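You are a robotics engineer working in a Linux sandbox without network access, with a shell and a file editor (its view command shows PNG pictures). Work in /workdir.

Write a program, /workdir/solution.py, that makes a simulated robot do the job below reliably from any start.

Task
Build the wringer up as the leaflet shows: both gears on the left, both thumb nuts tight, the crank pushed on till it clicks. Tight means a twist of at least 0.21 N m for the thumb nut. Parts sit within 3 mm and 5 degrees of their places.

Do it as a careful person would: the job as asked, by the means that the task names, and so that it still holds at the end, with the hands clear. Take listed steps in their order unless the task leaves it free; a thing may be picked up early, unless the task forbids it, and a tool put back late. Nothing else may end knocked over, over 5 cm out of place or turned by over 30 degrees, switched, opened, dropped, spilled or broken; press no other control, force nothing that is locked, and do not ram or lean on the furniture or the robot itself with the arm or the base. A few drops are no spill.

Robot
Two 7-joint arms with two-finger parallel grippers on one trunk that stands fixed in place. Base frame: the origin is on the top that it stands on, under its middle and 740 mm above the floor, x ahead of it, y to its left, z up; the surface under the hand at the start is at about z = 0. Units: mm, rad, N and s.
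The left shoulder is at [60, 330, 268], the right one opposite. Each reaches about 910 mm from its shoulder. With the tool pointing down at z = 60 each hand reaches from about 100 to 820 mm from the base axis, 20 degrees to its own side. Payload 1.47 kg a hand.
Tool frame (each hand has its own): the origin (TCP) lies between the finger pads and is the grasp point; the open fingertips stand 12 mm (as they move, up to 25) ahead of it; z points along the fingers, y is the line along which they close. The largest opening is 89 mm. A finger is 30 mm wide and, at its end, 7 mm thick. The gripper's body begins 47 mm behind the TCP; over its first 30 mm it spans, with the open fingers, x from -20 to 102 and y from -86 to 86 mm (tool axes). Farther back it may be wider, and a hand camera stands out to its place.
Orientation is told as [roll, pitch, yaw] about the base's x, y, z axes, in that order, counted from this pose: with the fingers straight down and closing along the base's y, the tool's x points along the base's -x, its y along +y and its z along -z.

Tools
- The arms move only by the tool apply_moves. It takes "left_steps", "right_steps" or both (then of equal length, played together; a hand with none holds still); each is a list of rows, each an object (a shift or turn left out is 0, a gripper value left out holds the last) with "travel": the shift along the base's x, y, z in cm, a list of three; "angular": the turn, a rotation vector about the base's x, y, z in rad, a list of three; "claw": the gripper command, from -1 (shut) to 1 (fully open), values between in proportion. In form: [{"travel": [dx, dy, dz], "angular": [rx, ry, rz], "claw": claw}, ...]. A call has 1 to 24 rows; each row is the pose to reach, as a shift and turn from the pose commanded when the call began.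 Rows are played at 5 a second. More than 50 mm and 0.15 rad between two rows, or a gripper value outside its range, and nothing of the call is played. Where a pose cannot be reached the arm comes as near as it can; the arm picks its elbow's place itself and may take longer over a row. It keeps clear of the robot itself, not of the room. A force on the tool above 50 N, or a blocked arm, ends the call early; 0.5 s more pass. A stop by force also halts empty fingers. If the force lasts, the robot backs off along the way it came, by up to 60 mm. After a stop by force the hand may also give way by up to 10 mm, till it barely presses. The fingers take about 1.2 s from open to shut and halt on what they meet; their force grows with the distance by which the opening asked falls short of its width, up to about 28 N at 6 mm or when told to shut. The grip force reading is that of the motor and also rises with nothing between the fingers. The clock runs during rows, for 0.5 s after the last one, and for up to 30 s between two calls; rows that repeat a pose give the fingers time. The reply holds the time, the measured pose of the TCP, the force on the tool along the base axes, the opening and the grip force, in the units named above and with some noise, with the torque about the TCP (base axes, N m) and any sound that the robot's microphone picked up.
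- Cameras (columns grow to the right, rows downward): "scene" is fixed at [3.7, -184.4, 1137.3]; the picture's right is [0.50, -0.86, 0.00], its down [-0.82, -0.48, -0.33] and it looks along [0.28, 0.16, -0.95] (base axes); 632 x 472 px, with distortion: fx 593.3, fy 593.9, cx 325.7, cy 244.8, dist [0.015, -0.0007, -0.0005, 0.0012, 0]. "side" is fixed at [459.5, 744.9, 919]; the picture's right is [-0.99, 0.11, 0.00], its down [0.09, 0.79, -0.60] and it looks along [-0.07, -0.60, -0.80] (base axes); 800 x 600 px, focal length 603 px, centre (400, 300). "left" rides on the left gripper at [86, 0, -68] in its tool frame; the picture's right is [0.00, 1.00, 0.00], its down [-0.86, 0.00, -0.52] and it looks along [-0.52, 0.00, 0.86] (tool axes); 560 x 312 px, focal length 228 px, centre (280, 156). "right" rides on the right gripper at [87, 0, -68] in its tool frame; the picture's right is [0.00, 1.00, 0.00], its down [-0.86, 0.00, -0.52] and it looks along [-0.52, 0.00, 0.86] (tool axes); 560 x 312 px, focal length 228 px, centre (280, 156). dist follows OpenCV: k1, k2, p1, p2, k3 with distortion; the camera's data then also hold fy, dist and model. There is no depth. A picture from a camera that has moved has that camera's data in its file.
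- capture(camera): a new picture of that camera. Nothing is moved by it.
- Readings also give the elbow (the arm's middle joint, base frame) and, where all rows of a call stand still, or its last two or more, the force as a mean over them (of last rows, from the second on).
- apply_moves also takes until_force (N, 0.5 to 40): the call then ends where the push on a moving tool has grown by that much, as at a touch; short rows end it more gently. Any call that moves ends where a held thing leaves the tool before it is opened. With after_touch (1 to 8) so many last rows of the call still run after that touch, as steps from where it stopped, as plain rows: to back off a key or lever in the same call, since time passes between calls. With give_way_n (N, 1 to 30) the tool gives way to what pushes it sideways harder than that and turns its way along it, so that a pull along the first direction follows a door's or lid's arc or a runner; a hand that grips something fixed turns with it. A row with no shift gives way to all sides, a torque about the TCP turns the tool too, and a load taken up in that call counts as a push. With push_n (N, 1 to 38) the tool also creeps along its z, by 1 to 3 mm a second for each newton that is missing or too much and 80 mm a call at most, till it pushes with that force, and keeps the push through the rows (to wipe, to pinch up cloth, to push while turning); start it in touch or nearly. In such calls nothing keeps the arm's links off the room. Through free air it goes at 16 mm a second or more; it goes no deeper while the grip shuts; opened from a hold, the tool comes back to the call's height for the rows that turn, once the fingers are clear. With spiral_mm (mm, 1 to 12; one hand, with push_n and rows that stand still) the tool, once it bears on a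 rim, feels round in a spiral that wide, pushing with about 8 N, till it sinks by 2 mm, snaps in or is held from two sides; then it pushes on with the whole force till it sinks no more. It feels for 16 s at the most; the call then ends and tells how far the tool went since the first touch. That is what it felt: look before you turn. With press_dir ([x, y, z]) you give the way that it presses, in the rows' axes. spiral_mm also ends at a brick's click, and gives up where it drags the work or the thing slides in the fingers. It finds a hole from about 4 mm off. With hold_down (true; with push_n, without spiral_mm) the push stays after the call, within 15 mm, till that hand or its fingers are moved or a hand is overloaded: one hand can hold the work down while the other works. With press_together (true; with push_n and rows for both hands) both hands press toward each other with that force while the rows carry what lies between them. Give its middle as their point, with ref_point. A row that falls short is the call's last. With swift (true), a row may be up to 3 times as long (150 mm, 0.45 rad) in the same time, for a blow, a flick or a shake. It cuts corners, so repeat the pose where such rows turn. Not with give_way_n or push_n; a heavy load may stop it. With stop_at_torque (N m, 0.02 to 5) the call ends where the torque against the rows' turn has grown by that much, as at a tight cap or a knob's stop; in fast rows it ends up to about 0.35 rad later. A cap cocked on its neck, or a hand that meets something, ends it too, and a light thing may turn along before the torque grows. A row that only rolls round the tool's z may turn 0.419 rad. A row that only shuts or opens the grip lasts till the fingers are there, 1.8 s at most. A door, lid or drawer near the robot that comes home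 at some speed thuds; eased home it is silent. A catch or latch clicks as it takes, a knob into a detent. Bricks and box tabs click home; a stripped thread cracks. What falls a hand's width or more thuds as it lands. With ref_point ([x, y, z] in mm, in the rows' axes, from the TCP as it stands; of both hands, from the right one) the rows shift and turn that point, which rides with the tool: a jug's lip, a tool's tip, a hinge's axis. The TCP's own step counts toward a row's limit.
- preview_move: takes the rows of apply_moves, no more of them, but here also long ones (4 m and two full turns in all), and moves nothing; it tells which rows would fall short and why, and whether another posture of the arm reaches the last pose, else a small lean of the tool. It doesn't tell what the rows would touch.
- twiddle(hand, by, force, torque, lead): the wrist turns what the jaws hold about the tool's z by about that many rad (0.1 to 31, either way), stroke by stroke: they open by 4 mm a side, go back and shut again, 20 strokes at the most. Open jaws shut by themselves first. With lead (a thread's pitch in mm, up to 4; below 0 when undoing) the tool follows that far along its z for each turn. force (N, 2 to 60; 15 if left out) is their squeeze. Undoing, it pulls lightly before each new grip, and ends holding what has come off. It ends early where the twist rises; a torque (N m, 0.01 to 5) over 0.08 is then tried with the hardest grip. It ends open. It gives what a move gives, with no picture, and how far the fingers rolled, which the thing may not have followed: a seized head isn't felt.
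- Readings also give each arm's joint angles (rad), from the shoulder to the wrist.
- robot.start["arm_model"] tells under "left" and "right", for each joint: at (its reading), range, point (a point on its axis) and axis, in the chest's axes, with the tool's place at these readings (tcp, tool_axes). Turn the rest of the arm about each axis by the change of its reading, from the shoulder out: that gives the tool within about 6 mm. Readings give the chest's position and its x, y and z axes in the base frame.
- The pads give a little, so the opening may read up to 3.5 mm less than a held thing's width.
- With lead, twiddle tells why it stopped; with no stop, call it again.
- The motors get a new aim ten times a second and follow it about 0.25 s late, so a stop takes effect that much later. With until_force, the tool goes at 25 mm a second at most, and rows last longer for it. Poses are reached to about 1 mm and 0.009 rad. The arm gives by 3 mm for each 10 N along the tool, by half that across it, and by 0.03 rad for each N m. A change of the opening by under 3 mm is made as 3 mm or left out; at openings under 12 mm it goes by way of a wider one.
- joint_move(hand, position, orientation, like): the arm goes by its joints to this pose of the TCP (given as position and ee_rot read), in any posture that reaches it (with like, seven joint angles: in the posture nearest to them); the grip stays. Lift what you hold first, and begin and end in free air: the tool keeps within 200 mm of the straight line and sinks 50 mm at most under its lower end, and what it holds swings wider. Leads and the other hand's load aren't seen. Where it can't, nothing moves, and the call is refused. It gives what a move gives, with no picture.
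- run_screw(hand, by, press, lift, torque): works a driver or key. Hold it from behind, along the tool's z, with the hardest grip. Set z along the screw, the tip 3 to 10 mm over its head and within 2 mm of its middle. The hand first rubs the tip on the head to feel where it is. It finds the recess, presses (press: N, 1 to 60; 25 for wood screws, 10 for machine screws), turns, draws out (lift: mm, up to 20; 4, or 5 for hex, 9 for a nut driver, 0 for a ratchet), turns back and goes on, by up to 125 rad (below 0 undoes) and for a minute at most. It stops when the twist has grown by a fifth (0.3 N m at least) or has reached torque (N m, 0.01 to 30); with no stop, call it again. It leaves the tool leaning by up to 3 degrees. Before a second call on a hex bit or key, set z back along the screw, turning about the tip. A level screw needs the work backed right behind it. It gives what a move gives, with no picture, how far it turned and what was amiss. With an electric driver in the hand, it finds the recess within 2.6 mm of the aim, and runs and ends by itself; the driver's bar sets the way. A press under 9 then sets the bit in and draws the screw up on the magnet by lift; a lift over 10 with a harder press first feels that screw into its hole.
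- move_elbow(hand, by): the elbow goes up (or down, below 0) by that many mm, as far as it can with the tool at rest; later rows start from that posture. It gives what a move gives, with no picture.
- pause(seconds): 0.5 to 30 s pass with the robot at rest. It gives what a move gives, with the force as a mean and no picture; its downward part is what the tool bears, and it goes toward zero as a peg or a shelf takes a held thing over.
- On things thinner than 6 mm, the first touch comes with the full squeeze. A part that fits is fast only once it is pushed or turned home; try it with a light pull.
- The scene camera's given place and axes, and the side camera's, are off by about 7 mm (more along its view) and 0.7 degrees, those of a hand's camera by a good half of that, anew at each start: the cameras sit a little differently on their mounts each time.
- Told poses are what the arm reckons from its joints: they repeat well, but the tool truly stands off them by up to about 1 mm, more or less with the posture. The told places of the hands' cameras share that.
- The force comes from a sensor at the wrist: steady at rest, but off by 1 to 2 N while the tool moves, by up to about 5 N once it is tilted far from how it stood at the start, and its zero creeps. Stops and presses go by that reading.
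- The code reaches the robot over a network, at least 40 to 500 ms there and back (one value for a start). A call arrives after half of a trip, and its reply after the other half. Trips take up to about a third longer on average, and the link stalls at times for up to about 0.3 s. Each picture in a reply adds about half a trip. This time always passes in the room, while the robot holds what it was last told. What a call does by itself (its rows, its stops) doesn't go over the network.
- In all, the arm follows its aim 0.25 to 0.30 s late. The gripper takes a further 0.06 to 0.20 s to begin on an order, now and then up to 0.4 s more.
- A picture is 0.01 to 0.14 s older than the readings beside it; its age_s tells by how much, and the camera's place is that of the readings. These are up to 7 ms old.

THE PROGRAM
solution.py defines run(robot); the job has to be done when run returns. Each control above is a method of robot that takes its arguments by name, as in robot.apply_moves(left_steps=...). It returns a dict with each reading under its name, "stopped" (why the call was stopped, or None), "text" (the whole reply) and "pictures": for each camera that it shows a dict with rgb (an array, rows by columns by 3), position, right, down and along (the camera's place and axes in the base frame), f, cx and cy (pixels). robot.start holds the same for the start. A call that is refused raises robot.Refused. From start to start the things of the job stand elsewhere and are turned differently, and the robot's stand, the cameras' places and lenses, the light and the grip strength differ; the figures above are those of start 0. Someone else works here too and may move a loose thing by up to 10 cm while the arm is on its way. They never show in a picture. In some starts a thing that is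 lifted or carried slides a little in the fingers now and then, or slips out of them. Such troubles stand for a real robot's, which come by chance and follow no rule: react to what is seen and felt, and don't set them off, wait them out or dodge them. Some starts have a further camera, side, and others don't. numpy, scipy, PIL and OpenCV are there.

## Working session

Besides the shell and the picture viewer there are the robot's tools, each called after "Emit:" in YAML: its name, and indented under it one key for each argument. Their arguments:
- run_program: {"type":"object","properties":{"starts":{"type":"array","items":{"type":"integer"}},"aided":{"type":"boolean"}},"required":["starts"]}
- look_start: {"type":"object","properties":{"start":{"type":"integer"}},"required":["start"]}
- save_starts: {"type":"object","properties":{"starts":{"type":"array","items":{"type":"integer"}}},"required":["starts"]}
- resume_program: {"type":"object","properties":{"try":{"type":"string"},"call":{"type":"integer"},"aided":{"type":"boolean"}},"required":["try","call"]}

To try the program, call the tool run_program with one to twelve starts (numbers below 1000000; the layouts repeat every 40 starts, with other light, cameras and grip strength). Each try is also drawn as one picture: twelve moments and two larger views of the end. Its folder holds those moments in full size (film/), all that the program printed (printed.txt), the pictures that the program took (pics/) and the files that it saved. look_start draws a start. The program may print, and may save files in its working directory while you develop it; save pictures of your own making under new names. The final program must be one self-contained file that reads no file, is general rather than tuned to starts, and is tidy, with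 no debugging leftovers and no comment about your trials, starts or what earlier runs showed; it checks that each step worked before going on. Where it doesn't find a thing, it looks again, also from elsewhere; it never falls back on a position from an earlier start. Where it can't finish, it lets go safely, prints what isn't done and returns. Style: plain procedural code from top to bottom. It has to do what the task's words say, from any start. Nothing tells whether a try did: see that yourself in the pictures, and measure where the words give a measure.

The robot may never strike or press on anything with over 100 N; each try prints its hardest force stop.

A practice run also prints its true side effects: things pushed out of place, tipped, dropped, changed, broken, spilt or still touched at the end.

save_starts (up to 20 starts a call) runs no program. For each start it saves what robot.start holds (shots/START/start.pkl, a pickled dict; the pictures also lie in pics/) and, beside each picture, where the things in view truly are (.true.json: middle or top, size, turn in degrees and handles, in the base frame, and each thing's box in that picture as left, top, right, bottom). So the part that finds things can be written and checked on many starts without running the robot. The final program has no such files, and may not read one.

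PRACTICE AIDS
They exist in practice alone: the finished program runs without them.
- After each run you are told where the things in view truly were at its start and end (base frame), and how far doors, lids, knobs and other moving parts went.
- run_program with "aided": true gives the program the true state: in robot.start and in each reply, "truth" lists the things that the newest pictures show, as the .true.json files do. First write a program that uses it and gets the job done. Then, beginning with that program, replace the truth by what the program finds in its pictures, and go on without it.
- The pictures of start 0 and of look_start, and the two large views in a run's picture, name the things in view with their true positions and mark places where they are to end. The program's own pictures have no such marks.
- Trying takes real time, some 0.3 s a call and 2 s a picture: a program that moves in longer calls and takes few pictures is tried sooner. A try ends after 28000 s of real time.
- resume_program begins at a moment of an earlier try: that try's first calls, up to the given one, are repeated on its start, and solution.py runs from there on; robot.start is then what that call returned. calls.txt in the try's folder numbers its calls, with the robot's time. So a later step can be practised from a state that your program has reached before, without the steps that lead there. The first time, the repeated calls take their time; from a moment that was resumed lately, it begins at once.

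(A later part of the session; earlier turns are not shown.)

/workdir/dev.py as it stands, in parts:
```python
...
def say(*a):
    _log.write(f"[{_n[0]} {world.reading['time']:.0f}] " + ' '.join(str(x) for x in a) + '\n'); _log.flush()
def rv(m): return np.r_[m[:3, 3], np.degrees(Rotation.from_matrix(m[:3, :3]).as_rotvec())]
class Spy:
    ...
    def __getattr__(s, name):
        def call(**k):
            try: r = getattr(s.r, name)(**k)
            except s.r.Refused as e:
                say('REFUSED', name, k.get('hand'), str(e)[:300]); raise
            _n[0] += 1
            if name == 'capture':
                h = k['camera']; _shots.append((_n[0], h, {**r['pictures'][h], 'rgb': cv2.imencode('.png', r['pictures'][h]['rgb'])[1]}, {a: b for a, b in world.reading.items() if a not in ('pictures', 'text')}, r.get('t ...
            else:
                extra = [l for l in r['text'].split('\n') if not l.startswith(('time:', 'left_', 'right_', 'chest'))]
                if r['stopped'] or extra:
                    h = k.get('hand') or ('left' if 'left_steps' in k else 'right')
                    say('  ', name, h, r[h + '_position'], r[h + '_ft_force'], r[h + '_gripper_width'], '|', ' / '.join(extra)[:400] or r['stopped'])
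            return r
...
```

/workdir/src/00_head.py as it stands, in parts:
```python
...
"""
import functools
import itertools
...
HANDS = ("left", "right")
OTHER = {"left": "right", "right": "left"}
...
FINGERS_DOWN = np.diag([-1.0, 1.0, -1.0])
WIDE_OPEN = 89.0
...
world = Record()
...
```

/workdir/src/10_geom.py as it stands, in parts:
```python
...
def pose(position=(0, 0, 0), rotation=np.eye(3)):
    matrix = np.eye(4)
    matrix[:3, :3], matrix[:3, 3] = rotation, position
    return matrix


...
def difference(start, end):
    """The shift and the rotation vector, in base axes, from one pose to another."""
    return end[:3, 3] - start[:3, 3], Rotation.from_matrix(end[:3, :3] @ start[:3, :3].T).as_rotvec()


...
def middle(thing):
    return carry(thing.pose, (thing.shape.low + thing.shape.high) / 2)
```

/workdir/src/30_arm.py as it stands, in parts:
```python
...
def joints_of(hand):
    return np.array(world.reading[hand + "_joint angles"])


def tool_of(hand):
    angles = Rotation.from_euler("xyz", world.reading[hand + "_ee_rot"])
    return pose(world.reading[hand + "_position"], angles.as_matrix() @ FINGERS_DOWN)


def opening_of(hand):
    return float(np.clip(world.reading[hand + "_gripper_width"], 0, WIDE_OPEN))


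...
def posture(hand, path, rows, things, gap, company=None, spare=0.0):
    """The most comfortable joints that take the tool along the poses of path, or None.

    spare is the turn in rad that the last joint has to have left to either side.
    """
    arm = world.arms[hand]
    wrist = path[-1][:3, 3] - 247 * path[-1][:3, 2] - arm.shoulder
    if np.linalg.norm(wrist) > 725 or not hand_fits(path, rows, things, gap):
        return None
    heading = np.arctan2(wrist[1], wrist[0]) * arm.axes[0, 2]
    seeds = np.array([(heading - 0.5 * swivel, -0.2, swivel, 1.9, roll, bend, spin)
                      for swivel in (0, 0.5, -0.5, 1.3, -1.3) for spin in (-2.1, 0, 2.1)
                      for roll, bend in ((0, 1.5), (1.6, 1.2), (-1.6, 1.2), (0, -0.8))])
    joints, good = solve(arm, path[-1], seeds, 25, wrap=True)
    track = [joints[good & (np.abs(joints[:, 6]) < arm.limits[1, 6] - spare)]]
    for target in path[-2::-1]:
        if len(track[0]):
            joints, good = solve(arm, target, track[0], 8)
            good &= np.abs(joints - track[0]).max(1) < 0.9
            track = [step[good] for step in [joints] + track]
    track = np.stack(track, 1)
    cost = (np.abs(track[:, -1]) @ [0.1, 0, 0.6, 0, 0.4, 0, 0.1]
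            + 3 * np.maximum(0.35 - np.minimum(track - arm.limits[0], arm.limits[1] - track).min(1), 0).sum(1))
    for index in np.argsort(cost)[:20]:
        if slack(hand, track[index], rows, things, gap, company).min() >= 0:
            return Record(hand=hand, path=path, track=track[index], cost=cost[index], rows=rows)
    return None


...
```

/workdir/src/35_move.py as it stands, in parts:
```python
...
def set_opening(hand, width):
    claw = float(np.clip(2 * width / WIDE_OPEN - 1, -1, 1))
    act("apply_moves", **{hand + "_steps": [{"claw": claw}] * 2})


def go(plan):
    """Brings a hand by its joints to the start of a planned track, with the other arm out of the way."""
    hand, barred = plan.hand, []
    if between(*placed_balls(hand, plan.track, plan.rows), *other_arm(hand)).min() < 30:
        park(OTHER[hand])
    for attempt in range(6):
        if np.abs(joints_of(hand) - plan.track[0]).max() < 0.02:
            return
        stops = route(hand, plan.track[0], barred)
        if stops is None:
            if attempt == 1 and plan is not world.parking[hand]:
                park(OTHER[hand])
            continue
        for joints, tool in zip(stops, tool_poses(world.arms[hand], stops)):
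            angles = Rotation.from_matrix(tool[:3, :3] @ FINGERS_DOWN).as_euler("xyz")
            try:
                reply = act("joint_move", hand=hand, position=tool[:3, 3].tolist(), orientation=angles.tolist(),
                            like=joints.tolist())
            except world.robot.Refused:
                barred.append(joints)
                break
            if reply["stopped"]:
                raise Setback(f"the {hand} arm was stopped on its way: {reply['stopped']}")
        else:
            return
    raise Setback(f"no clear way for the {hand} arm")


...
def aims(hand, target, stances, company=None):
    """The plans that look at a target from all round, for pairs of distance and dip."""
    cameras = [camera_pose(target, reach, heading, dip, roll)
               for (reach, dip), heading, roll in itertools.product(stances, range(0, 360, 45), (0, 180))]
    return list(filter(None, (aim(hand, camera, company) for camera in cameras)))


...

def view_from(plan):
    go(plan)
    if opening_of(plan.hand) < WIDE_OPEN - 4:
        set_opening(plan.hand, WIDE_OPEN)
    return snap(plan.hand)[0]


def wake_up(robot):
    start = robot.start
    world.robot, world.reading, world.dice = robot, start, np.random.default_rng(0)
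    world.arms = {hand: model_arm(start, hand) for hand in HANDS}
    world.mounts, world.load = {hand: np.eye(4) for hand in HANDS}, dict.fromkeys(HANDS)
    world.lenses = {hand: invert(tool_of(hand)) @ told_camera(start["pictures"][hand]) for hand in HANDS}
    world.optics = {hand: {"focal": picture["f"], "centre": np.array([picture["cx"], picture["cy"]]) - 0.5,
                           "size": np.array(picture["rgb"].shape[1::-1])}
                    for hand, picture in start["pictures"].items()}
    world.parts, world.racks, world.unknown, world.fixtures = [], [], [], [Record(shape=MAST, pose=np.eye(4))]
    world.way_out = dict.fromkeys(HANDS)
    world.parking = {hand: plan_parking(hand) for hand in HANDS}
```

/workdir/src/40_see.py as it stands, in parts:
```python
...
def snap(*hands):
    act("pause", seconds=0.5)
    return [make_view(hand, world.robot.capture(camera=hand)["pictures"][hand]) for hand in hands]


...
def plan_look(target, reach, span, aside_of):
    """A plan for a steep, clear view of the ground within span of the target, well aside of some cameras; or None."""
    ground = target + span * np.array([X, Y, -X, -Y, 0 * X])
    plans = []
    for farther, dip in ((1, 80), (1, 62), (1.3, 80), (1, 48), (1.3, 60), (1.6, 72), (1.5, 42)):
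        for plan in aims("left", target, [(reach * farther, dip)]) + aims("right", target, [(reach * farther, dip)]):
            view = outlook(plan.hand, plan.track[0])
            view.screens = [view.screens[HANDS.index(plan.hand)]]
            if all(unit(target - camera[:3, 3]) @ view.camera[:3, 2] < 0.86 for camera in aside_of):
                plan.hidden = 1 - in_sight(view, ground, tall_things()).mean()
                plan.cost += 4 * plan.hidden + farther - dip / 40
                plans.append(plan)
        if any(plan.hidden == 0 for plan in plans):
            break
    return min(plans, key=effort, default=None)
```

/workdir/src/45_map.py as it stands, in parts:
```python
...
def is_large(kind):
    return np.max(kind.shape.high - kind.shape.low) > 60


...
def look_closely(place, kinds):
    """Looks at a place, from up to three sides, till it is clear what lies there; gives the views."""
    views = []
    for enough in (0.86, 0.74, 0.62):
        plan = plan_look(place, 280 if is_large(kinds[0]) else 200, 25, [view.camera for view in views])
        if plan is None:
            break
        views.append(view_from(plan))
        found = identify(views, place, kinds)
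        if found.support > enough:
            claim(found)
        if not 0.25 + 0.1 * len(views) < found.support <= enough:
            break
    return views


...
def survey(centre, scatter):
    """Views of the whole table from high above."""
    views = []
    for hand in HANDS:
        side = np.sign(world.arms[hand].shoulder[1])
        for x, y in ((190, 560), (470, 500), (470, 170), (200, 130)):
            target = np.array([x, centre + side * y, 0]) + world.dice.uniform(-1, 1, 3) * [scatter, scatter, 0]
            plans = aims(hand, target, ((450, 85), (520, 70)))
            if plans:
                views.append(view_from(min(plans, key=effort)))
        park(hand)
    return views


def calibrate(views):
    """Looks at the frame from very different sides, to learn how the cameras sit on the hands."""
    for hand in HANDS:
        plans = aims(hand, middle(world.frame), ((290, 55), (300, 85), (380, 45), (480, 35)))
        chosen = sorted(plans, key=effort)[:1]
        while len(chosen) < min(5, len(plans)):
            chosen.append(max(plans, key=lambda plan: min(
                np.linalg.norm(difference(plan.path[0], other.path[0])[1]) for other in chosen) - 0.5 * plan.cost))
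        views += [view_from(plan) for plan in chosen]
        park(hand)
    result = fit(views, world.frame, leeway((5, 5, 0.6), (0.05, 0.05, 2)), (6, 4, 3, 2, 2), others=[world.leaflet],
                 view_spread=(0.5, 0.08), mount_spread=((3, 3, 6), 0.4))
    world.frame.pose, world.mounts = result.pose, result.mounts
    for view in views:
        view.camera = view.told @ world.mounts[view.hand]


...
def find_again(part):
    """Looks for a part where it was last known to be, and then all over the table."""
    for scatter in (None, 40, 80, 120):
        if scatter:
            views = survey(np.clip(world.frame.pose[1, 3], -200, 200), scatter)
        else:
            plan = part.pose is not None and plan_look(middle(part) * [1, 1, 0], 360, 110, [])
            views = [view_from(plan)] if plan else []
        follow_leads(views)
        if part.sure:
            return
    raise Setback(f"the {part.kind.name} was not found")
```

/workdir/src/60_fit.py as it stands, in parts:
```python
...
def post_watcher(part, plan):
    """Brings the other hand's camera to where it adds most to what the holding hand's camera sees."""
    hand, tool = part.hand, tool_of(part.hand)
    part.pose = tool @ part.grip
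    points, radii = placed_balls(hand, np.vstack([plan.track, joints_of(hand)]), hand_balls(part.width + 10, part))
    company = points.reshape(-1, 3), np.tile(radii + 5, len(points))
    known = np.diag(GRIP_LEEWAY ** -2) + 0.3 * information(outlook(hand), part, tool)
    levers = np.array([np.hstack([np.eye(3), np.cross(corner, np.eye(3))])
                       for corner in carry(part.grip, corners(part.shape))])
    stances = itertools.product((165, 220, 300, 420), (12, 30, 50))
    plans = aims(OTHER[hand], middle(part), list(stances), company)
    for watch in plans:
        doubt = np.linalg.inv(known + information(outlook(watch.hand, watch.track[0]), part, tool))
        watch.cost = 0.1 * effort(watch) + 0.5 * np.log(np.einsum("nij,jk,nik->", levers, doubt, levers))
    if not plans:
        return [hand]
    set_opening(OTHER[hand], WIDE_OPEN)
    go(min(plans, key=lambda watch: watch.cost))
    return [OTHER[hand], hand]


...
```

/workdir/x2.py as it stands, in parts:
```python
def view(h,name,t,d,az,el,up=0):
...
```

View /workdir/start0/pics/000_scene.png

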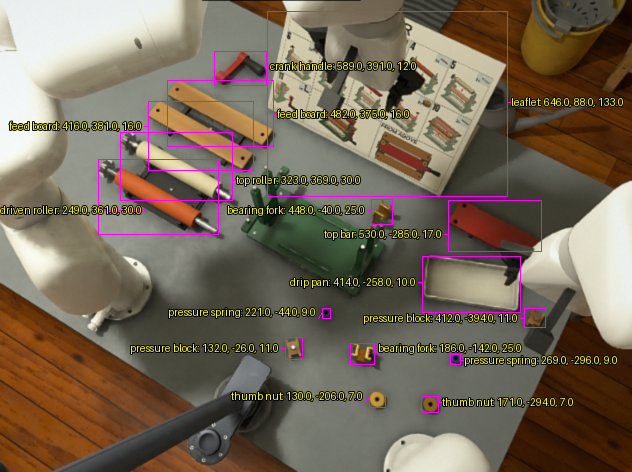

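View /workdir/start0/pics/000_side.png

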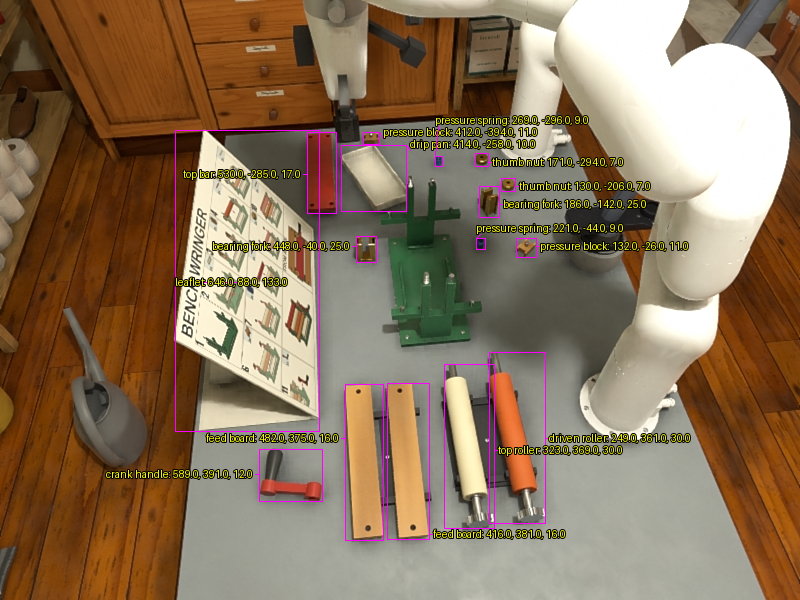

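```bash
cd /workdir && ls runs | tail -8; cat runs/009_start0/log.txt | cut -c1-260 | tail -50; ls runs/009_start0; tail -20 runs/009_start0/calls.txt | cut -c1-300
```

```text
006_start0
007_start9
008_start10
008_start12
008_start27
008_start3
009_start0
009_start8
[64 133] calibrate [340.   50.8  -0.4   0.1  -0.1   0.1] [ 0.8 -3.1 -4.3  0.   0.1 -0.1] [ 0.7 -1.7 -2.9 -0.3  0.6 -0.5] cpu 9.2
[67 142] identify 1 views at [482.5 375.8]: feed board 0.98 [481.4 375.6  13.9] up [0. 0. 1.] cpu 0.3
[70 146] identify 1 views at [417.5 380.8]: feed board 0.97 [415.8 382.   15.8] up [ 0. -0.  1.] cpu 0.3
[74 153] identify 1 views at [ 530.  -286.7]: top bar 0.96 [ 530.8 -284.8   16.6] up [0. 0. 1.] cpu 0.1
[78 163] identify 1 views at [247.5 368.3]: driven roller 0.91 [249.3 360.8  31. ] up [-0.  0.  1.] cpu 0.2
[81 168] identify 1 views at [320.  373.3]: top roller 0.84 [323.3 369.6  30.4] up [-0.  0.  1.] cpu 0.2
[86 179] identify 2 views at [320.  373.3]: top roller 0.86 [322.8 369.7  29. ] up [ 0. -0.  1.] cpu 0.6
[90 187] identify 1 views at [ 415.  -264.2]: drip pan 0.92 [ 415.6 -257.4   10.2] up [-0.  0.  1.] cpu 0.1
[93 193] identify 1 views at [592.5 415.8]: crank 0.64 [589.1 391.3  12. ] up [ 1. -0. -0.] cpu 0.3
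[96 199] identify 2 views at [592.5 415.8]: crank 0.61 [588.9 391.2  11.7] up [ 1. -0. -0.] cpu 0.5
[99 207] identify 3 views at [592.5 415.8]: crank 0.59 [588.8 391.2  11.7] up [ 1. -0. -0.] cpu 0.9
[102 212] identify 1 views at [632.5 413.3]: crank 0.71 [594.  413.8  35. ] up [-0. -1.  0.] cpu 0.2
[105 216] identify 2 views at [632.5 413.3]: crank 0.75 [588.1 391.4  11.8] up [ 1. -0.  0.] cpu 0.6
[108 227] REFUSED joint_move left it found no way there; nothing moved
[109 230] REFUSED joint_move left it found no way there; nothing moved
[110 233] REFUSED joint_move left it found no way there; nothing moved
[111 234] REFUSED joint_move left it found no way there; nothing moved
[112 237] REFUSED joint_move left it found no way there; nothing moved
[113 238] REFUSED joint_move left it found no way there; nothing moved
[113 238] Traceback (most recent call last):
  File "solution.py", line 1686, in run
    try: _run(Spy(robot))
         ~~~~^^^^^^^^^^^^
  File "solution.py", line 1610, in run
    map_table()
    ~~~~~~~~~^^
  File "solution.py", line 1252, in map_table
    follow_leads(follow_leads(views))
                 ~~~~~~~~~~~~^^^^^^^
  File "solution.py", line 1194, in follow_leads
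    fresh += look_closely(place, kinds)
             ~~~~~~~~~~~~^^^^^^^^^^^^^^
  File "solution.py", line 1179, in look_closely
    views.append(view_from(plan))
                 ~~~~~~~~~^^^^^^
  File "solution.py", line 712, in view_from
    go(plan)
    ~~^^^^^^
  File "solution.py", line 673, in go
    raise Setback(f"no clear way for the {hand} arm")
<run_path>.Setback: no clear way for the left arm

[113 238] END real 186 cpu 52
calls.txt
film
film.png
log.txt
pics
printed.txt
shots.pkl
solution.py
94 197.5 s joint_move
95 198.7 s pause
96 198.9 s capture
97 206.1 s joint_move
98 207.4 s pause
99 207.6 s capture
100 210.3 s joint_move
101 211.5 s pause
102 211.7 s capture
103 214.9 s joint_move
104 216.2 s pause
105 216.4 s capture
106 220.8 s joint_move
107 223.3 s joint_move
108 226.6 s joint_move
109 229.9 s joint_move
110 232.6 s joint_move
111 234.3 s joint_move
112 236.7 s joint_move
113 238.3 s joint_move
```

```bash
cd /workdir && python3 - <<'E'
import re
p='src/35_move.py'; s=open(p).read()
s=s.replace('''            except world.robot.Refused:
                barred.append(joints)
                break
''','''            except world.robot.Refused:
                barred.append(joints)
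                break
''')
s=s.replace('''        if np.abs(joints_of(hand) - plan.track[0]).max() < 0.02:
            return
        stops = route''','''        if np.abs(joints_of(hand) - plan.track[0]).max() < 0.02:
            return
        if sum(np.allclose(joints, plan.track[0]) for joints in barred) > 1 and plan is not world.parking[hand]:
            world.shunned[hand].append(plan.track[0])
            break
        stops = route''')
s=s.replace('''def view_from(plan):
    go(plan)
    if opening_of(plan.hand) < WIDE_OPEN - 4:
        set_opening(plan.hand, WIDE_OPEN)
    return snap(plan.hand)[0]
''','''def go_to_any(plans):
    """Opens the hand at the first of these plans that can be reached; gives that hand in a list, or none."""
    for plan in plans[:4]:
        with contextlib.suppress(Setback):
            go(plan)
            if opening_of(plan.hand) < WIDE_OPEN - 4:
                set_opening(plan.hand, WIDE_OPEN)
            return [plan.hand]
    return []


def view_from(plans):
    return snap(*go_to_any(plans))
''')
s=s.replace('''    world.way_out = dict.fromkeys(HANDS)
''','''    world.way_out, world.shunned = dict.fromkeys(HANDS), {hand: [] for hand in HANDS}
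''')
open(p,'w').write(s)
p='src/00_head.py'; s=open(p).read()
s=s.replace('import functools','import contextlib\nimport functools'); open(p,'w').write(s)
p='src/30_arm.py'; s=open(p).read()
s=s.replace('''    for index in np.argsort(cost)[:20]:
        if slack''','''    for joints in world.shunned[hand]:
        track, cost = (rows_of[np.abs(track[:, 0] - joints).max(1) > 0.25] for rows_of in (track, cost))
    for index in np.argsort(cost)[:20]:
        if slack''')
s=s.replace('''    track = np.stack(track, 1)
    cost =''','''    track = np.stack(track, 1)
    for joints in world.shunned[hand]:
        track = track[np.abs(track[:, 0] - joints).max(1) > 0.25]
    cost =''')
s=s.replace('''    for joints in world.shunned[hand]:
        track, cost = (rows_of[np.abs(track[:, 0] - joints).max(1) > 0.25] for rows_of in (track, cost))
''','')
open(p,'w').write(s)
p='src/40_see.py'; s=open(p).read()
s=s.replace('''A plan for a steep, clear view of the ground within span of the target, well aside of some cameras; or None.''','''Plans for a steep, clear view of the ground within span of the target, well aside of some cameras.''')
s=s.replace("return min(plans, key=effort, default=None)","return sorted(plans, key=effort)")
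open(p,'w').write(s)
p='src/45_map.py'; s=open(p).read()
s=s.replace('''        plan = plan_look(place, 280 if is_large(kinds[0]) else 200, 25, [view.camera for view in views])
        if plan is None:
            break
        views.append(view_from(plan))
''','''        more = view_from(plan_look(place, 280 if is_large(kinds[0]) else 200, 25, [view.camera for view in views]))
        if not more:
            break
        views += more
''')
s=s.replace('''            plans = aims(hand, target, ((450, 85), (520, 70)))
            if plans:
                views.append(view_from(min(plans, key=effort)))
''','''            views += view_from(sorted(aims(hand, target, ((450, 85), (520, 70))), key=effort))
''')
s=s.replace("views += [view_from(plan) for plan in chosen]","views += [view for plan in chosen for view in view_from([plan])]")
s=s.replace('''            plan = part.pose is not None and plan_look(middle(part) * [1, 1, 0], 360, 110, [])
            views = [view_from(plan)] if plan else []
''','''            views = [] if part.pose is None else view_from(plan_look(middle(part) * [1, 1, 0], 360, 110, []))
''')
open(p,'w').write(s)
p='src/60_fit.py'; s=open(p).read()
s=s.replace('''    if not plans:
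        return [hand]
    set_opening(OTHER[hand], WIDE_OPEN)
    go(min(plans, key=lambda watch: watch.cost))
    return [OTHER[hand], hand]
''','''    return go_to_any(sorted(plans, key=lambda watch: watch.cost)) + [hand]
''')
open(p,'w').write(s)
p='dev.py'; s=open(p).read()
s=s.replace('''say('REFUSED', name, k.get('hand'), str(e)[:300]); raise''','''say('REFUSED', name, k.get('hand'), str(e)[:300])
                if name == 'joint_move':
                    h = k['hand']; g = pose(k['position'], Rotation.from_euler('xyz', k['orientation']).as_matrix() @ FINGERS_DOWN); tr, sp = difference(tool_of(h), g)
                    say('   from', joints_of(h).round(2).tolist(), 'to', np.round(k['like'], 2).tolist(), 'other', joints_of(OTHER[h]).round(2).tolist(), rv(g))
                    try: say('   preview', s.r.preview_move(**{h + '_steps': [{'travel': (tr / 10).tolist(), 'angular': sp.tolist()}]})['text'][:600].replace('\\n', ' / ')); _n[0] += 1
                    except s.r.Refused as e2: say('   preview refused', str(e2)[:200])
                raise''')
open(p,'w').write(s)
E
./build.sh dev.py
```

```text
1702 solution.py
```

Emit:
run_program:
  starts: [0,8]
  aided: true

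```text
start 0: the program ran to its end; ended at 607 s after 332 calls; force stops 0; side effects: wr low is still touched; picture: runs/010_start0/film.png
truly, at the start (base frame, mm): drip pan middle [414.0, -258.0, 10.0], turned -69.0 degrees; bearing fork middle [448.0, -40.0, 25.0], turned 86.0 degrees; bearing fork middle [186.0, -142.0, 25.0], turned -163.0 degrees; driven roller middle [249.0, 361.0, 30.0], turned -180.0 degrees; top roller middle [323.0, 369.0, 30.0], turned -180.0 degrees; pressure block middle [132.0, -26.0, 11.0], turned -48.0 degrees; pressure block middle [412.0, -394.0, 11.0], turned 91.0 degrees; pressure spring middle [221.0, -44.0, 9.0], turned 98.0 degrees; pressure spring middle [269.0, -296.0, 9.0], turned 94.0 degrees; top bar middle [530.0, -285.0, 17.0], turned -90.0 degrees; feed board middle [416.0, 381.0, 16.0], turned -91.0 degrees; feed board middle [482.0, 375.0, 16.0], turned -90.0 degrees; thumb nut middle [130.0, -206.0, 7.0], turned -62.0 degrees; thumb nut middle [171.0, -294.0, 7.0], turned 136.0 degrees; crank handle middle [589.0, 391.0, 12.0], turned -10.0 degrees; leaflet middle [646.0, 88.0, 133.0], turned -90.0 degrees
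truly, at the end (base frame, mm): drip pan middle [340.0, 50.0, 20.0], turned -90.0 degrees; bearing fork middle [340.0, -60.0, 101.0], turned 90.0 degrees; bearing fork middle [340.0, 160.0, 101.0], turned -90.0 degrees; driven roller middle [250.0, 585.0, 381.0], turned -21.0 degrees; top roller middle [323.0, 369.0, 30.0], turned -180.0 degrees; pressure block middle [132.0, -26.0, 11.0], turned -48.0 degrees; pressure block middle [412.0, -394.0, 11.0], turned 91.0 degrees; pressure spring middle [221.0, -44.0, 9.0], turned 98.0 degrees; pressure spring middle [269.0, -296.0, 9.0], turned 94.0 degrees; top bar middle [530.0, -285.0, 17.0], turned -90.0 degrees; feed board middle [416.0, 381.0, 16.0], turned -91.0 degrees; feed board middle [482.0, 375.0, 16.0], turned -90.0 degrees; thumb nut middle [130.0, -206.0, 7.0], turned -62.0 degrees; thumb nut middle [171.0, -294.0, 7.0], turned 136.0 degrees; crank handle middle [589.0, 391.0, 12.0], turned -10.0 degrees; float chamber middle [275.0, 725.0, 18.0], turned -90.0 degrees
driven roller: no clear way for the left arm

start 8: the program ran to its end; ended at 624 s after 368 calls; force stops 0; side effects: none; picture: runs/010_start8/film.png
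truly, at the start (base frame, mm): drip pan middle [293.0, -436.0, 10.0], turned -22.0 degrees; bearing fork middle [171.0, -670.0, 25.0], turned -71.0 degrees; bearing fork middle [106.0, -208.0, 25.0], turned -61.0 degrees; driven roller middle [249.0, 61.0, 30.0], turned -180.0 degrees; top roller middle [323.0, 69.0, 30.0], turned -180.0 degrees; pressure block middle [218.0, -550.0, 11.0], turned 20.0 degrees; pressure block middle [146.0, -555.0, 11.0], turned -52.0 degrees; pressure spring middle [421.0, -449.0, 9.0], turned 27.0 degrees; pressure spring middle [478.0, -299.0, 9.0], turned 54.0 degrees; top bar middle [535.0, -587.0, 17.0], turned -92.0 degrees; feed board middle [405.0, 41.0, 16.0], turned -83.0 degrees; feed board middle [482.0, 75.0, 16.0], turned -90.0 degrees; thumb nut middle [280.0, -579.0, 7.0], turned -119.0 degrees; thumb nut middle [333.0, -682.0, 7.0], turned 14.0 degrees; crank handle middle [588.0, 127.0, 12.0], turned 35.0 degrees; leaflet middle [647.0, -216.0, 133.0], turned -90.0 degrees
truly, at the end (base frame, mm): drip pan middle [340.0, -250.0, 20.0], turned 89.0 degrees; bearing fork middle [340.0, -141.0, 101.0], turned 90.0 degrees; bearing fork middle [340.0, -360.0, 101.0], turned -90.0 degrees; driven roller middle [249.0, 61.0, 30.0], turned -180.0 degrees; top roller middle [323.0, 69.0, 30.0], turned -180.0 degrees; pressure block middle [218.0, -550.0, 11.0], turned 20.0 degrees; pressure block middle [146.0, -555.0, 11.0], turned -52.0 degrees; pressure spring middle [421.0, -449.0, 9.0], turned 27.0 degrees; pressure spring middle [478.0, -299.0, 9.0], turned 54.0 degrees; top bar middle [535.0, -587.0, 17.0], turned -92.0 degrees; feed board middle [405.0, 41.0, 16.0], turned -83.0 degrees; feed board middle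 [482.0, 75.0, 16.0], turned -90.0 degrees; thumb nut middle [280.0, -579.0, 7.0], turned -119.0 degrees; thumb nut middle [333.0, -682.0, 7.0], turned 14.0 degrees; crank handle middle [588.0, 127.0, 12.0], turned 35.0 degrees; skim spout middle [280.0, 595.0, 22.0], turned -90.0 degrees
driven roller: the driven roller is not where it was
driven roller: the driven roller is not where it was
driven roller: the driven roller is not where it was
driven roller: the driven roller is not where it was
driven roller: the driven roller is not where it was
```

```bash
cd /workdir && cut -c1-420 runs/010_start0/log.txt | tail -n +12
```

```text
[102 217] REFUSED joint_move left it found no way there; nothing moved
[102 217]    from [0.28, -0.21, -0.17, 1.76, 0.05, 0.51, 0.07] to [1.36, 0.41, 0.02, 2.0, 0.17, 0.38, -0.34] other [-0.87, -0.55, -0.02, 2.05, -0.01, 1.63, 0.68] [ 174.6 -268.8  109.4  115.7 -116.    21.7]
[102 217]    preview left hand would fall short: row 1 (row 1: the arm would meet the other arm; short by 30.0 mm and 0.052 rad; no clear posture reaches the last pose from here; it does with the tool turned by [-0.192, 0.175, -0.07] rad about the base axes)
[104 219] REFUSED joint_move left it found no way there; nothing moved
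[104 219]    from [0.54, 0.14, 0.09, 1.94, 0.16, 0.55, -0.26] to [1.36, 0.41, 0.02, 2.0, 0.17, 0.38, -0.34] other [-0.87, -0.55, -0.02, 2.05, -0.01, 1.63, 0.69] [ 174.6 -268.8  109.4  115.7 -116.    21.7]
[104 219]    preview left hand would fall short: row 1 (row 1: the arm would meet the other arm; short by 27.0 mm and 0.052 rad; no clear posture reaches the last pose from here; it does with the tool turned by [-0.192, 0.175, -0.07] rad about the base axes)
[106 222] REFUSED joint_move left it found no way there; nothing moved
[106 222]    from [0.54, 0.14, 0.09, 1.94, 0.15, 0.55, -0.26] to [0.81, 0.44, 0.54, 2.36, -0.02, -0.29, -0.33] other [-0.87, -0.55, -0.02, 2.05, -0.01, 1.63, 0.68] [ 174.6 -236.3   94.6  103.4 -103.5   38.9]
[106 222]    preview every row is in reach
[108 224] REFUSED joint_move left it found no way there; nothing moved
[108 224]    from [0.66, 0.13, 0.26, 2.2, 0.19, 0.22, -0.36] to [0.81, 0.44, 0.54, 2.36, -0.02, -0.29, -0.33] other [-0.87, -0.55, -0.02, 2.05, -0.01, 1.63, 0.68] [ 174.6 -236.3   94.6  103.4 -103.5   38.9]
[108 224]    preview left hand would fall short: row 1 (row 1: the arm would meet the other arm; short by 5.0 mm and 0.0 rad; no clear posture reaches the last pose from here; it does with the tool turned by [-0.192, -0.14, 0.122] rad about the base axes)
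[112 229] identify 1 views at [ 172.5 -294.3]: thumb nut 0.79 [ 170.  -293.     6.5] up [-0. -0.  1.] cpu 0.5
[116 238] identify 2 views at [ 172.5 -294.3]: thumb nut 0.84 [ 170.1 -292.8    6.4] up [-0. -0.  1.] cpu 1.0
[120 248] REFUSED joint_move left it found no way there; nothing moved
[120 248]    from [0.71, -0.21, -0.04, 2.33, 0.13, 0.32, -0.14] to [1.38, 0.16, 0.05, 2.37, 0.16, 0.25, -0.29] other [-0.87, -0.55, -0.02, 2.05, -0.01, 1.63, 0.68] [ 132.1 -181.3  109.4  115.7 -116.    21.7]
[120 248]    preview left hand would fall short: row 1 (row 1: the arm would meet the other arm; short by 38.0 mm and 0.087 rad; no clear posture reaches the last pose from here; it does with the tool turned by [-0.192, -0.175, 0.07] rad about the base axes)
[122 251] REFUSED joint_move left it found no way there; nothing moved
[122 251]    from [0.94, 0.03, 0.17, 2.35, 0.02, 0.31, -0.4] to [1.38, 0.16, 0.05, 2.37, 0.16, 0.25, -0.29] other [-0.87, -0.55, -0.02, 2.05, -0.01, 1.63, 0.68] [ 132.1 -181.3  109.4  115.7 -116.    21.7]
[122 251]    preview left hand would fall short: row 1 (row 1: the arm would meet the other arm; short by 49.0 mm and 0.052 rad; no clear posture reaches the last pose from here; it does with the tool turned by [-0.262, 0.0, 0.0] rad about the base axes)
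[126 255] identify 1 views at [ 130.  -206.8]: thumb nut 0.89 [ 129.3 -205.4    6.6] up [ 0. -0.  1.] cpu 0.5
[130 262] identify 1 views at [135.  -24.3]: pressure block 0.91 [131.  -24.6  11. ] up [0. 0. 1.] cpu 0.4
[133 267] identify 1 views at [ 410.  -389.3]: pressure block 0.84 [ 411.  -393.3   10.9] up [0. 0. 1.] cpu 0.4
[139 280] identify 2 views at [ 410.  -389.3]: pressure block 0.86 [ 411.7 -393.7   10.8] up [-0. -0.  1.] cpu 0.9
[142 286] identify 1 views at [442.5 -39.3]: bearing fork 0.59 [448.5 -40.2  24.9] up [-0. -0.  1.] cpu 0.5
[147 297] identify 2 views at [442.5 -39.3]: bearing fork 0.74 [447.9 -39.5  24.8] up [-0. -0.  1.] cpu 1.1
[151 304] identify 1 views at [ 185.  -136.8]: bearing fork 0.75 [ 185.  -141.4   24.9] up [-0.  0.  1.] cpu 0.5
[154 311] identify 2 views at [ 185.  -136.8]: bearing fork 0.83 [ 185.  -141.    24.6] up [-0. -0.  1.] cpu 1.0
[158 320] identify 1 views at [ 270.  -296.8]: pressure spring 0.59 [ 268.2 -295.     9.1] up [0. 0. 1.] cpu 0.1
[161 327] identify 2 views at [ 270.  -296.8]: pressure spring 0.79 [ 268.2 -295.     8.9] up [0. 0. 1.] cpu 0.2
[165 333] identify 1 views at [220.  -44.3]: pressure spring 0.69 [221.2 -43.3   9. ] up [-0. -0.  1.] cpu 0.1
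[171 345] identify 2 views at [220.  -44.3]: pressure spring 0.69 [221.  -43.4   8.9] up [-0. -0.  1.] cpu 0.2
[177 359] identify 3 views at [220.  -44.3]: pressure spring 0.71 [221.  -43.2   8.9] up [-0.  0.  1.] cpu 0.3
[177 359] ===== drip pan
[178 359]    apply_moves left [199.7, -67.7, 107.5] [0.0, -0.5, 0.5] 19.3 | left joints allow a turn about the tool's z of: [2.094, -3.84]
[182 366]    apply_moves left [446.9, -231.5, 72.5] [-0.1, -0.5, 0.4] 19.3 | left joints allow a turn about the tool's z of: [3.142, -3.491]
[183 369]    apply_moves left [446.9, -232.3, 32.4] [0.1, -0.4, 0.4] 19.3 | left joints allow a turn about the tool's z of: [3.142, -3.665]
[184 371]    apply_moves left [446.8, -232.2, 32.2] [0.1, -0.7, 0.3] 2.8 | left joints allow a turn about the tool's z of: [3.142, -3.665]
[185 373]    apply_moves left [447.0, -232.0, 57.1] [0.1, -0.5, -1.3] 2.8 | left joints allow a turn about the tool's z of: [3.142, -3.491]
[186 375]    apply_moves left [447.2, -231.7, 117.3] [0.1, -0.6, -1.1] 2.8 | left joints allow a turn about the tool's z of: [3.142, -3.491]
[186 376] pick_up drip pan left sup 0.96 moved [-1.6 -0.2  0. ] width 2.8 cost 0.1 lean 0 cpu 0.4
[190 383] measure_grip 1 sup 0.89 change [ 0.4 -1.3 -0.8 -0.2 -0.6  0.3] at [  0.5  -1.5 214.   -0.3  -0.7   0.1] cpu 0.1
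[191 383]    apply_moves left [380.3, 64.2, 247.4] [0.1, -0.5, -1.2] 2.8 | left joints allow a turn about the tool's z of: [2.269, -4.014]
[192 384]    apply_moves left [380.2, 63.6, 53.5] [0.3, -0.6, -1.1] 2.8 | left joints allow a turn about the tool's z of: [2.269, -4.014]
[194 404] post_watcher ['right', 'left'] cam [-184. -183.  150.] cpu 5.2
[197 405] measure_grip 2 sup 0.89 change [ 0.2  2.5  0.4  0.2  1.9 -0.3] at [-0.1  2.2 22.1  0.2  1.9 -0.2] cpu 0.3
[198 405]    apply_moves left [379.1, 61.1, 55.2] [0.0, -0.4, -1.1] 2.8 | left joints allow a turn about the tool's z of: [2.269, -4.014]
[199 407]    apply_moves left [379.1, 61.1, 54.8] [0.0, -0.5, -1.0] 2.8 | left joints allow a turn about the tool's z of: [2.269, -4.014]
[200 408]    apply_moves left [379.7, 62.5, 54.6] [0.1, -0.6, -1.1] 2.8 | left joints allow a turn about the tool's z of: [2.269, -4.014]
[201 409]    apply_moves left [379.5, 61.0, 55.2] [0.1, -0.7, -1.1] 2.8 | left joints allow a turn about the tool's z of: [2.269, -4.014]
[204 411] measure_grip 2 sup 0.86 change [-0.6  0.3 -0.3 -0.   0.6  0. ] at [-0.3 -0.1 22.  -0.1  0.6 -0.1] cpu 0.2
[205 411]    apply_moves left [378.6, 60.8, 55.9] [0.3, -0.8, -1.1] 2.8 | left joints allow a turn about the tool's z of: [2.269, -4.014]
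[206 413]    apply_moves left [379.4, 61.3, 55.5] [0.1, -0.6, -1.1] 2.8 | left joints allow a turn about the tool's z of: [2.269, -4.014]
[207 414]    apply_moves left [379.9, 60.6, 55.0] [0.0, -0.6, -1.2] 2.8 | left joints allow a turn about the tool's z of: [2.269, -4.014]
[208 415]    apply_moves left [379.5, 61.3, 55.6] [0.1, -0.7, -1.0] 2.8 | left joints allow a turn about the tool's z of: [2.269, -4.014]
[209 416]    apply_moves left [379.8, 61.9, 43.3] [0.6, -1.0, 1.2] 3.1 | left joints allow a turn about the tool's z of: [2.269, -4.712]
[209 417] insert at [0.3 0.7 9.7 0.  0.  0.1] F [0.6, -1.0, 1.2] cpu 7.7
[210 417]    apply_moves left [379.6, 61.9, 42.1] [0.0, -0.8, 0.1] 10.9 | left joints allow a turn about the tool's z of: [2.269, -4.712]
[211 419]    apply_moves left [380.0, 61.2, 67.2] [0.3, -0.6, 0.1] 10.9 | left joints allow a turn about the tool's z of: [2.269, -3.84]
[212 420]    apply_moves left [379.1, 61.1, 247.1] [0.2, -0.6, 0.1] 10.9 | left joints allow a turn about the tool's z of: [2.269, -4.014]
[215 425] inspect (array([-0. , -1.2,  0.9]), array([-0.5,  0.8,  0.3])) sup 0.82 cpu 0.4
[215 425] do_step ok cpu 8.7
[215 425] ===== left bearing fork
[216 425]    apply_moves left [379.2, 61.2, 246.7] [0.2, -0.7, 0.1] 38.9 | left joints allow a turn about the tool's z of: [2.269, -4.014]
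[223 440]    apply_moves left [185.1, -140.9, 103.8] [0.2, -0.9, 0.2] 38.9 | left joints allow a turn about the tool's z of: [3.142, -3.142]
[224 443]    apply_moves left [185.3, -141.1, 64.2] [0.1, -1.2, 0.4] 38.9 | left joints allow a turn about the tool's z of: [3.84, -3.491]
[225 446]    apply_moves left [185.3, -140.9, 64.0] [0.3, -0.8, 0.3] 23.2 | left joints allow a turn about the tool's z of: [3.84, -3.491]
[226 447]    apply_moves left [185.6, -140.7, 88.8] [0.2, -0.9, -1.1] 23.2 | left joints allow a turn about the tool's z of: [3.84, -3.142]
[227 449]    apply_moves left [185.6, -140.3, 149.4] [0.3, -0.9, -0.9] 23.2 | left joints allow a turn about the tool's z of: [0.349, -2.967]
[227 451] pick_up bearing fork left sup 0.89 moved [ 0.4  0.1 -0.1] width 23.2 cost 0.1 lean 0 cpu 1.1
[231 457] measure_grip 1 sup 0.93 change [-0.4 -0.5 -0.5  0.3  0.4 -0. ] at [  0.6 110.2 210.5  -0.3   0.1 179.8] cpu 0.1
[232 457]    apply_moves left [339.3, 160.5, 275.7] [0.0, -0.6, -0.8] 23.2 | left joints allow a turn about the tool's z of: [4.887, -3.316]
[233 459]    apply_moves left [339.8, 159.7, 231.0] [0.0, -0.9, -0.5] 23.2 | left joints allow a turn about the tool's z of: [4.887, -3.316]
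[235 472] post_watcher ['right', 'left'] cam [  -1. -215.   46.] cpu 6.0
[238 473] measure_grip 2 sup 0.88 change [-0.3 -0.7  1.2  0.  -0.7 -0.1] at [   0.6  110.6  167.3   -0.8   -0.1 -179.8] cpu 0.2
[239 473]    apply_moves left [338.6, 158.9, 229.2] [0.1, -1.0, -0.5] 23.2 | left joints allow a turn about the tool's z of: [4.712, -3.316]
[240 475]    apply_moves left [338.5, 158.8, 230.1] [0.2, -1.1, -0.8] 23.2 | left joints allow a turn about the tool's z of: [4.712, -3.316]
[241 476]    apply_moves left [338.6, 158.5, 229.6] [-0.1, -1.0, -0.5] 23.2 | left joints allow a turn about the tool's z of: [4.712, -3.316]
[242 477]    apply_moves left [338.5, 158.9, 229.3] [0.0, -0.9, -0.6] 23.2 | left joints allow a turn about the tool's z of: [4.712, -3.316]
[245 480] measure_grip 2 sup 0.90 change [-0.2  0.5 -0.3  0.1  0.2 -0.1] at [   0.   109.8  165.6    0.1    0.2 -179.9] cpu 0.2
[246 480]    apply_moves left [337.8, 159.7, 228.8] [0.1, -1.0, -0.8] 23.2 | left joints allow a turn about the tool's z of: [4.712, -3.316]
[247 481]    apply_moves left [339.5, 158.9, 230.9] [0.1, -0.8, -0.5] 23.2 | left joints allow a turn about the tool's z of: [4.887, -3.316]
[248 482]    apply_moves left [337.9, 159.2, 229.0] [0.0, -1.0, -0.8] 23.2 | left joints allow a turn about the tool's z of: [4.712, -3.316]
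[249 483]    apply_moves left [339.0, 159.9, 230.1] [0.0, -1.0, -0.7] 23.2 | left joints allow a turn about the tool's z of: [4.712, -3.316]
[250 484]    apply_moves left [338.3, 159.4, 139.6] [-1.2, 0.6, 4.7] 23.2 | left joints allow a turn about the tool's z of: [4.363, -3.316]
[250 489] insert at [  -0.4  110.2   75.8   -0.1    0.2 -179.9] F [-1.2, 0.6, 4.7] cpu 7.5
[251 489]    apply_moves left [338.2, 159.4, 139.6] [0.2, -0.8, 0.4] 30.8 | left joints allow a turn about the tool's z of: [4.363, -3.316]
[252 491]    apply_moves left [338.2, 159.1, 162.7] [0.0, -1.0, 0.1] 30.8 | left joints allow a turn about the tool's z of: [4.538, -3.316]
[253 492]    apply_moves left [337.7, 158.4, 275.4] [-0.1, -0.9, 0.2] 30.8 | left joints allow a turn about the tool's z of: [4.887, -3.316]
[256 496] inspect (array([ 0.5, -1.2,  5.8]), array([-1.9, -1.6,  0.9])) sup 0.43 cpu 0.4
[256 496] do_step ok cpu 9.4
[256 496] ===== right bearing fork
[257 496]    apply_moves left [337.8, 158.3, 275.2] [-0.1, -0.9, 0.1] 38.9 | left joints allow a turn about the tool's z of: [4.887, -3.316]
[263 508]    apply_moves left [447.5, -38.6, 104.3] [0.0, -1.0, 0.2] 38.9 | left joints allow a turn about the tool's z of: [4.363, -2.967]
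[264 512]    apply_moves left [448.1, -38.3, 63.8] [0.0, -0.7, 0.1] 38.9 | left joints allow a turn about the tool's z of: [4.363, -2.967]
[265 515]    apply_moves left [448.0, -38.3, 64.1] [0.0, -1.3, 0.3] 23.2 | left joints allow a turn about the tool's z of: [4.363, -2.967]
[266 516]    apply_moves left [447.5, -37.9, 89.3] [0.1, -1.0, -0.7] 23.2 | left joints allow a turn about the tool's z of: [4.363, -2.967]
[267 518]    apply_moves left [447.2, -38.7, 149.1] [0.1, -1.0, -0.8] 23.2 | left joints allow a turn about the tool's z of: [4.363, -2.443]
[267 520] pick_up bearing fork left sup 0.85 moved [-0.9  1.  -0.1] width 23.2 cost 0.2 lean 1 cpu 1.0
[271 525] measure_grip 1 sup 0.97 change [-0.4  0.3 -1.1  0.4  1.1 -0.1] at [   0.6 -110.4  209.    -1.6    0.8  179.7] cpu 0.2
[272 525]    apply_moves left [340.5, -59.8, 276.7] [0.2, -1.0, -0.6] 23.2 | left joints allow a turn about the tool's z of: [4.014, -2.094]
[273 528]    apply_moves left [340.4, -60.0, 231.2] [0.2, -0.9, -0.4] 23.2 | left joints allow a turn about the tool's z of: [4.014, -2.094]
[274 542] post_watcher ['right', 'left'] cam [   0. -215.   46.] cpu 8.9
[277 543] measure_grip 2 sup 0.90 change [-0.6 -0.   1.6  0.2 -0.4  0.7] at [   0.3 -110.1  167.9   -0.6   -0.1 -179.1] cpu 0.3
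[278 543]    apply_moves left [339.9, -59.4, 229.1] [0.1, -1.1, -0.7] 23.2 | left joints allow a turn about the tool's z of: [4.014, -2.094]
[279 545]    apply_moves left [339.3, -61.0, 229.7] [0.2, -1.1, -0.7] 23.2 | left joints allow a turn about the tool's z of: [4.014, -2.094]
[280 546]    apply_moves left [340.2, -59.2, 229.4] [0.1, -1.0, -0.7] 23.2 | left joints allow a turn about the tool's z of: [4.014, -2.094]
[281 547]    apply_moves left [339.4, -60.8, 230.1] [-0.1, -1.2, -0.8] 23.2 | left joints allow a turn about the tool's z of: [4.014, -2.094]
[284 549] measure_grip 2 sup 0.92 change [-0.2  0.  -0.2 -0.   0.  -0.3] at [   0.2 -111.   166.1    0.5   -0.2 -179.9] cpu 0.3
[285 549]    apply_moves left [339.8, -59.3, 229.6] [0.0, -1.0, -0.9] 23.2 | left joints allow a turn about the tool's z of: [4.014, -2.094]
[286 551]    apply_moves left [339.4, -59.6, 230.2] [0.0, -1.1, -0.7] 23.2 | left joints allow a turn about the tool's z of: [4.014, -2.094]
[287 552]    apply_moves left [340.1, -60.6, 229.6] [0.1, -1.0, -0.8] 23.2 | left joints allow a turn about the tool's z of: [4.014, -2.094]
[288 553]    apply_moves left [339.7, -59.5, 228.8] [0.0, -0.8, -0.8] 23.2 | left joints allow a turn about the tool's z of: [4.014, -2.094]
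[289 554]    apply_moves left [339.6, -60.5, 139.9] [-0.3, -0.7, 2.7] 23.2 | left joints allow a turn about the tool's z of: [4.014, -2.094]
[289 559] insert at [  -0.1 -110.4   76.2   -0.     0.2 -180. ] F [-0.3, -0.7, 2.7] cpu 10.8
[290 559]    apply_moves left [339.6, -60.3, 138.5] [0.0, -0.8, 0.3] 30.8 | left joints allow a turn about the tool's z of: [4.014, -2.094]
[291 560]    apply_moves left [339.4, -60.0, 163.7] [0.0, -1.3, 0.1] 30.8 | left joints allow a turn about the tool's z of: [4.014, -2.094]
[292 562]    apply_moves left [339.6, -60.2, 274.7] [0.1, -1.1, 0.0] 30.8 | left joints allow a turn about the tool's z of: [4.014, -2.094]
[295 566] inspect (array([ 0.4, -0.6, -0.1]), array([-0.6, -0. , -0.2])) sup 0.72 cpu 0.5
[295 566] do_step ok cpu 12.6
[295 566] ===== driven roller
[296 566]    apply_moves left [339.7, -60.3, 274.5] [0.1, -1.1, 0.1] 51.5 | left joints allow a turn about the tool's z of: [4.014, -2.094]
[301 576]    apply_moves left [248.7, 376.2, 87.0] [0.0, -1.2, 0.3] 51.5 | left joints allow a turn about the tool's z of: [4.189, -3.316]
[302 579]    apply_moves left [248.7, 374.7, 46.3] [-0.2, -1.3, 0.0] 51.5 | left joints allow a turn about the tool's z of: [4.189, -3.316]
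[303 582]    apply_moves left [248.8, 375.1, 46.6] [-0.1, -1.2, 0.6] 35.6 | left joints allow a turn about the tool's z of: [4.189, -3.316]
[304 583]    apply_moves left [248.7, 374.5, 71.4] [0.0, -1.2, -3.9] 35.6 | left joints allow a turn about the tool's z of: [4.189, -3.316]
[305 585]    apply_moves left [248.9, 374.7, 130.1] [-0.1, -1.1, -4.1] 35.6 | left joints allow a turn about the tool's z of: [4.189, -3.316]
[305 587] pick_up driven roller left sup 0.98 moved [-0.5 -0.4  1.8] width 35.6 cost 2.1 lean 0 cpu 0.5
[305 587] REFUSED joint_move left it found no way there; nothing moved
[305 587]    from [-1.44, -0.52, 0.89, 2.66, -2.62, -0.91, 0.61] to [-0.67, -0.46, 0.75, 2.44, -1.31, 0.04, -0.25] other [0.01, -0.63, 0.01, 2.69, 0.89, 1.22, 1.22] [567.1 234.5 324.9 -78.4  92.8 -35.1]
[305 587]    preview every row is in reach
[306 587] REFUSED joint_move left it found no way there; nothing moved
[306 587]    from [-1.44, -0.52, 0.89, 2.66, -2.62, -0.91, 0.61] to [-0.03, -0.51, 0.48, 2.35, -0.88, 0.52, -0.37] other [0.01, -0.63, 0.01, 2.69, 0.89, 1.22, 1.22] [519.8 147.7 414.8 -90.2  83.7 -42.9]
[306 587]    preview every row is in reach
[307 587] REFUSED joint_move left it found no way there; nothing moved
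[307 587]    from [-1.44, -0.52, 0.89, 2.66, -2.62, -0.91, 0.61] to [-0.05, -0.68, 0.08, 2.59, -1.26, 0.17, -0.7] other [0.01, -0.63, 0.01, 2.69, 0.89, 1.22, 1.22] [510.1 286.5 407.6 -66.8  93.  -33. ]
[307 587]    preview every row is in reach
[308 587] REFUSED joint_move left it found no way there; nothing moved
[308 587]    from [-1.44, -0.52, 0.89, 2.66, -2.62, -0.91, 0.61] to [-0.05, -0.31, 0.23, 2.47, -1.06, 0.87, -0.88] other [0.01, -0.63, 0.01, 2.69, 0.89, 1.22, 1.22] [506.2 379.7 268.1 -83.5  98.6  16.8]
[308 587]    preview every row is in reach
[309 587] REFUSED joint_move left it found no way there; nothing moved
[309 587]    from [-1.44, -0.52, 0.89, 2.66, -2.62, -0.91, 0.61] to [-0.74, -0.51, 0.41, 2.3, -1.33, -0.17, 0.59] other [0.01, -0.63, 0.01, 2.69, 0.89, 1.22, 1.22] [ 578.3  363.6  480.3 -111.9   37.4  -77.4]
[309 587]    preview every row is in reach
[310 587] REFUSED joint_move left it found no way there; nothing moved
[310 587]    from [-1.44, -0.52, 0.89, 2.66, -2.62, -0.91, 0.61] to [-1.01, -0.62, 0.75, 2.65, -1.67, -0.11, -0.5] other [0.01, -0.63, 0.01, 2.69, 0.89, 1.22, 1.22] [495.5 386.  239.4 -62.6 107.5  -1. ]
[310 587]    preview every row is in reach
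[311 587] PRINT driven roller: no clear way for the left arm
[311 587] REFUSED joint_move left it found no way there; nothing moved
[311 587]    from [-1.44, -0.52, 0.89, 2.66, -2.62, -0.91, 0.61] to [-1.01, -0.6, 0.91, 2.24, -0.56, 0.76, 0.85] other [0.01, -0.63, 0.01, 2.69, 0.89, 1.22, 1.22] [ 532.6  427.4  401.2 -123.6  -37.2  -51.5]
[311 587]    preview every row is in reach
[312 587] REFUSED joint_move left it found no way there; nothing moved
[312 587]    from [-1.44, -0.52, 0.89, 2.66, -2.62, -0.91, 0.61] to [-0.87, -0.72, 0.58, 2.24, -1.14, 0.06, 0.53] other [0.01, -0.63, 0.01, 2.69, 0.89, 1.22, 1.22] [559.5 353.3 570.5 -98.7  25.  -72.6]
[312 587]    preview every row is in reach
[313 587] REFUSED joint_move left it found no way there; nothing moved
[313 587]    from [-1.44, -0.52, 0.89, 2.66, -2.62, -0.91, 0.61] to [-0.94, -0.59, 0.66, 2.42, -0.83, 0.83, 0.6] other [0.01, -0.63, 0.01, 2.69, 0.89, 1.22, 1.22] [ 441.9  547.4  370.5 -118.   -24.2  -26.7]
[313 587]    preview every row is in reach
[317 607] END real 536 cpu 111
```

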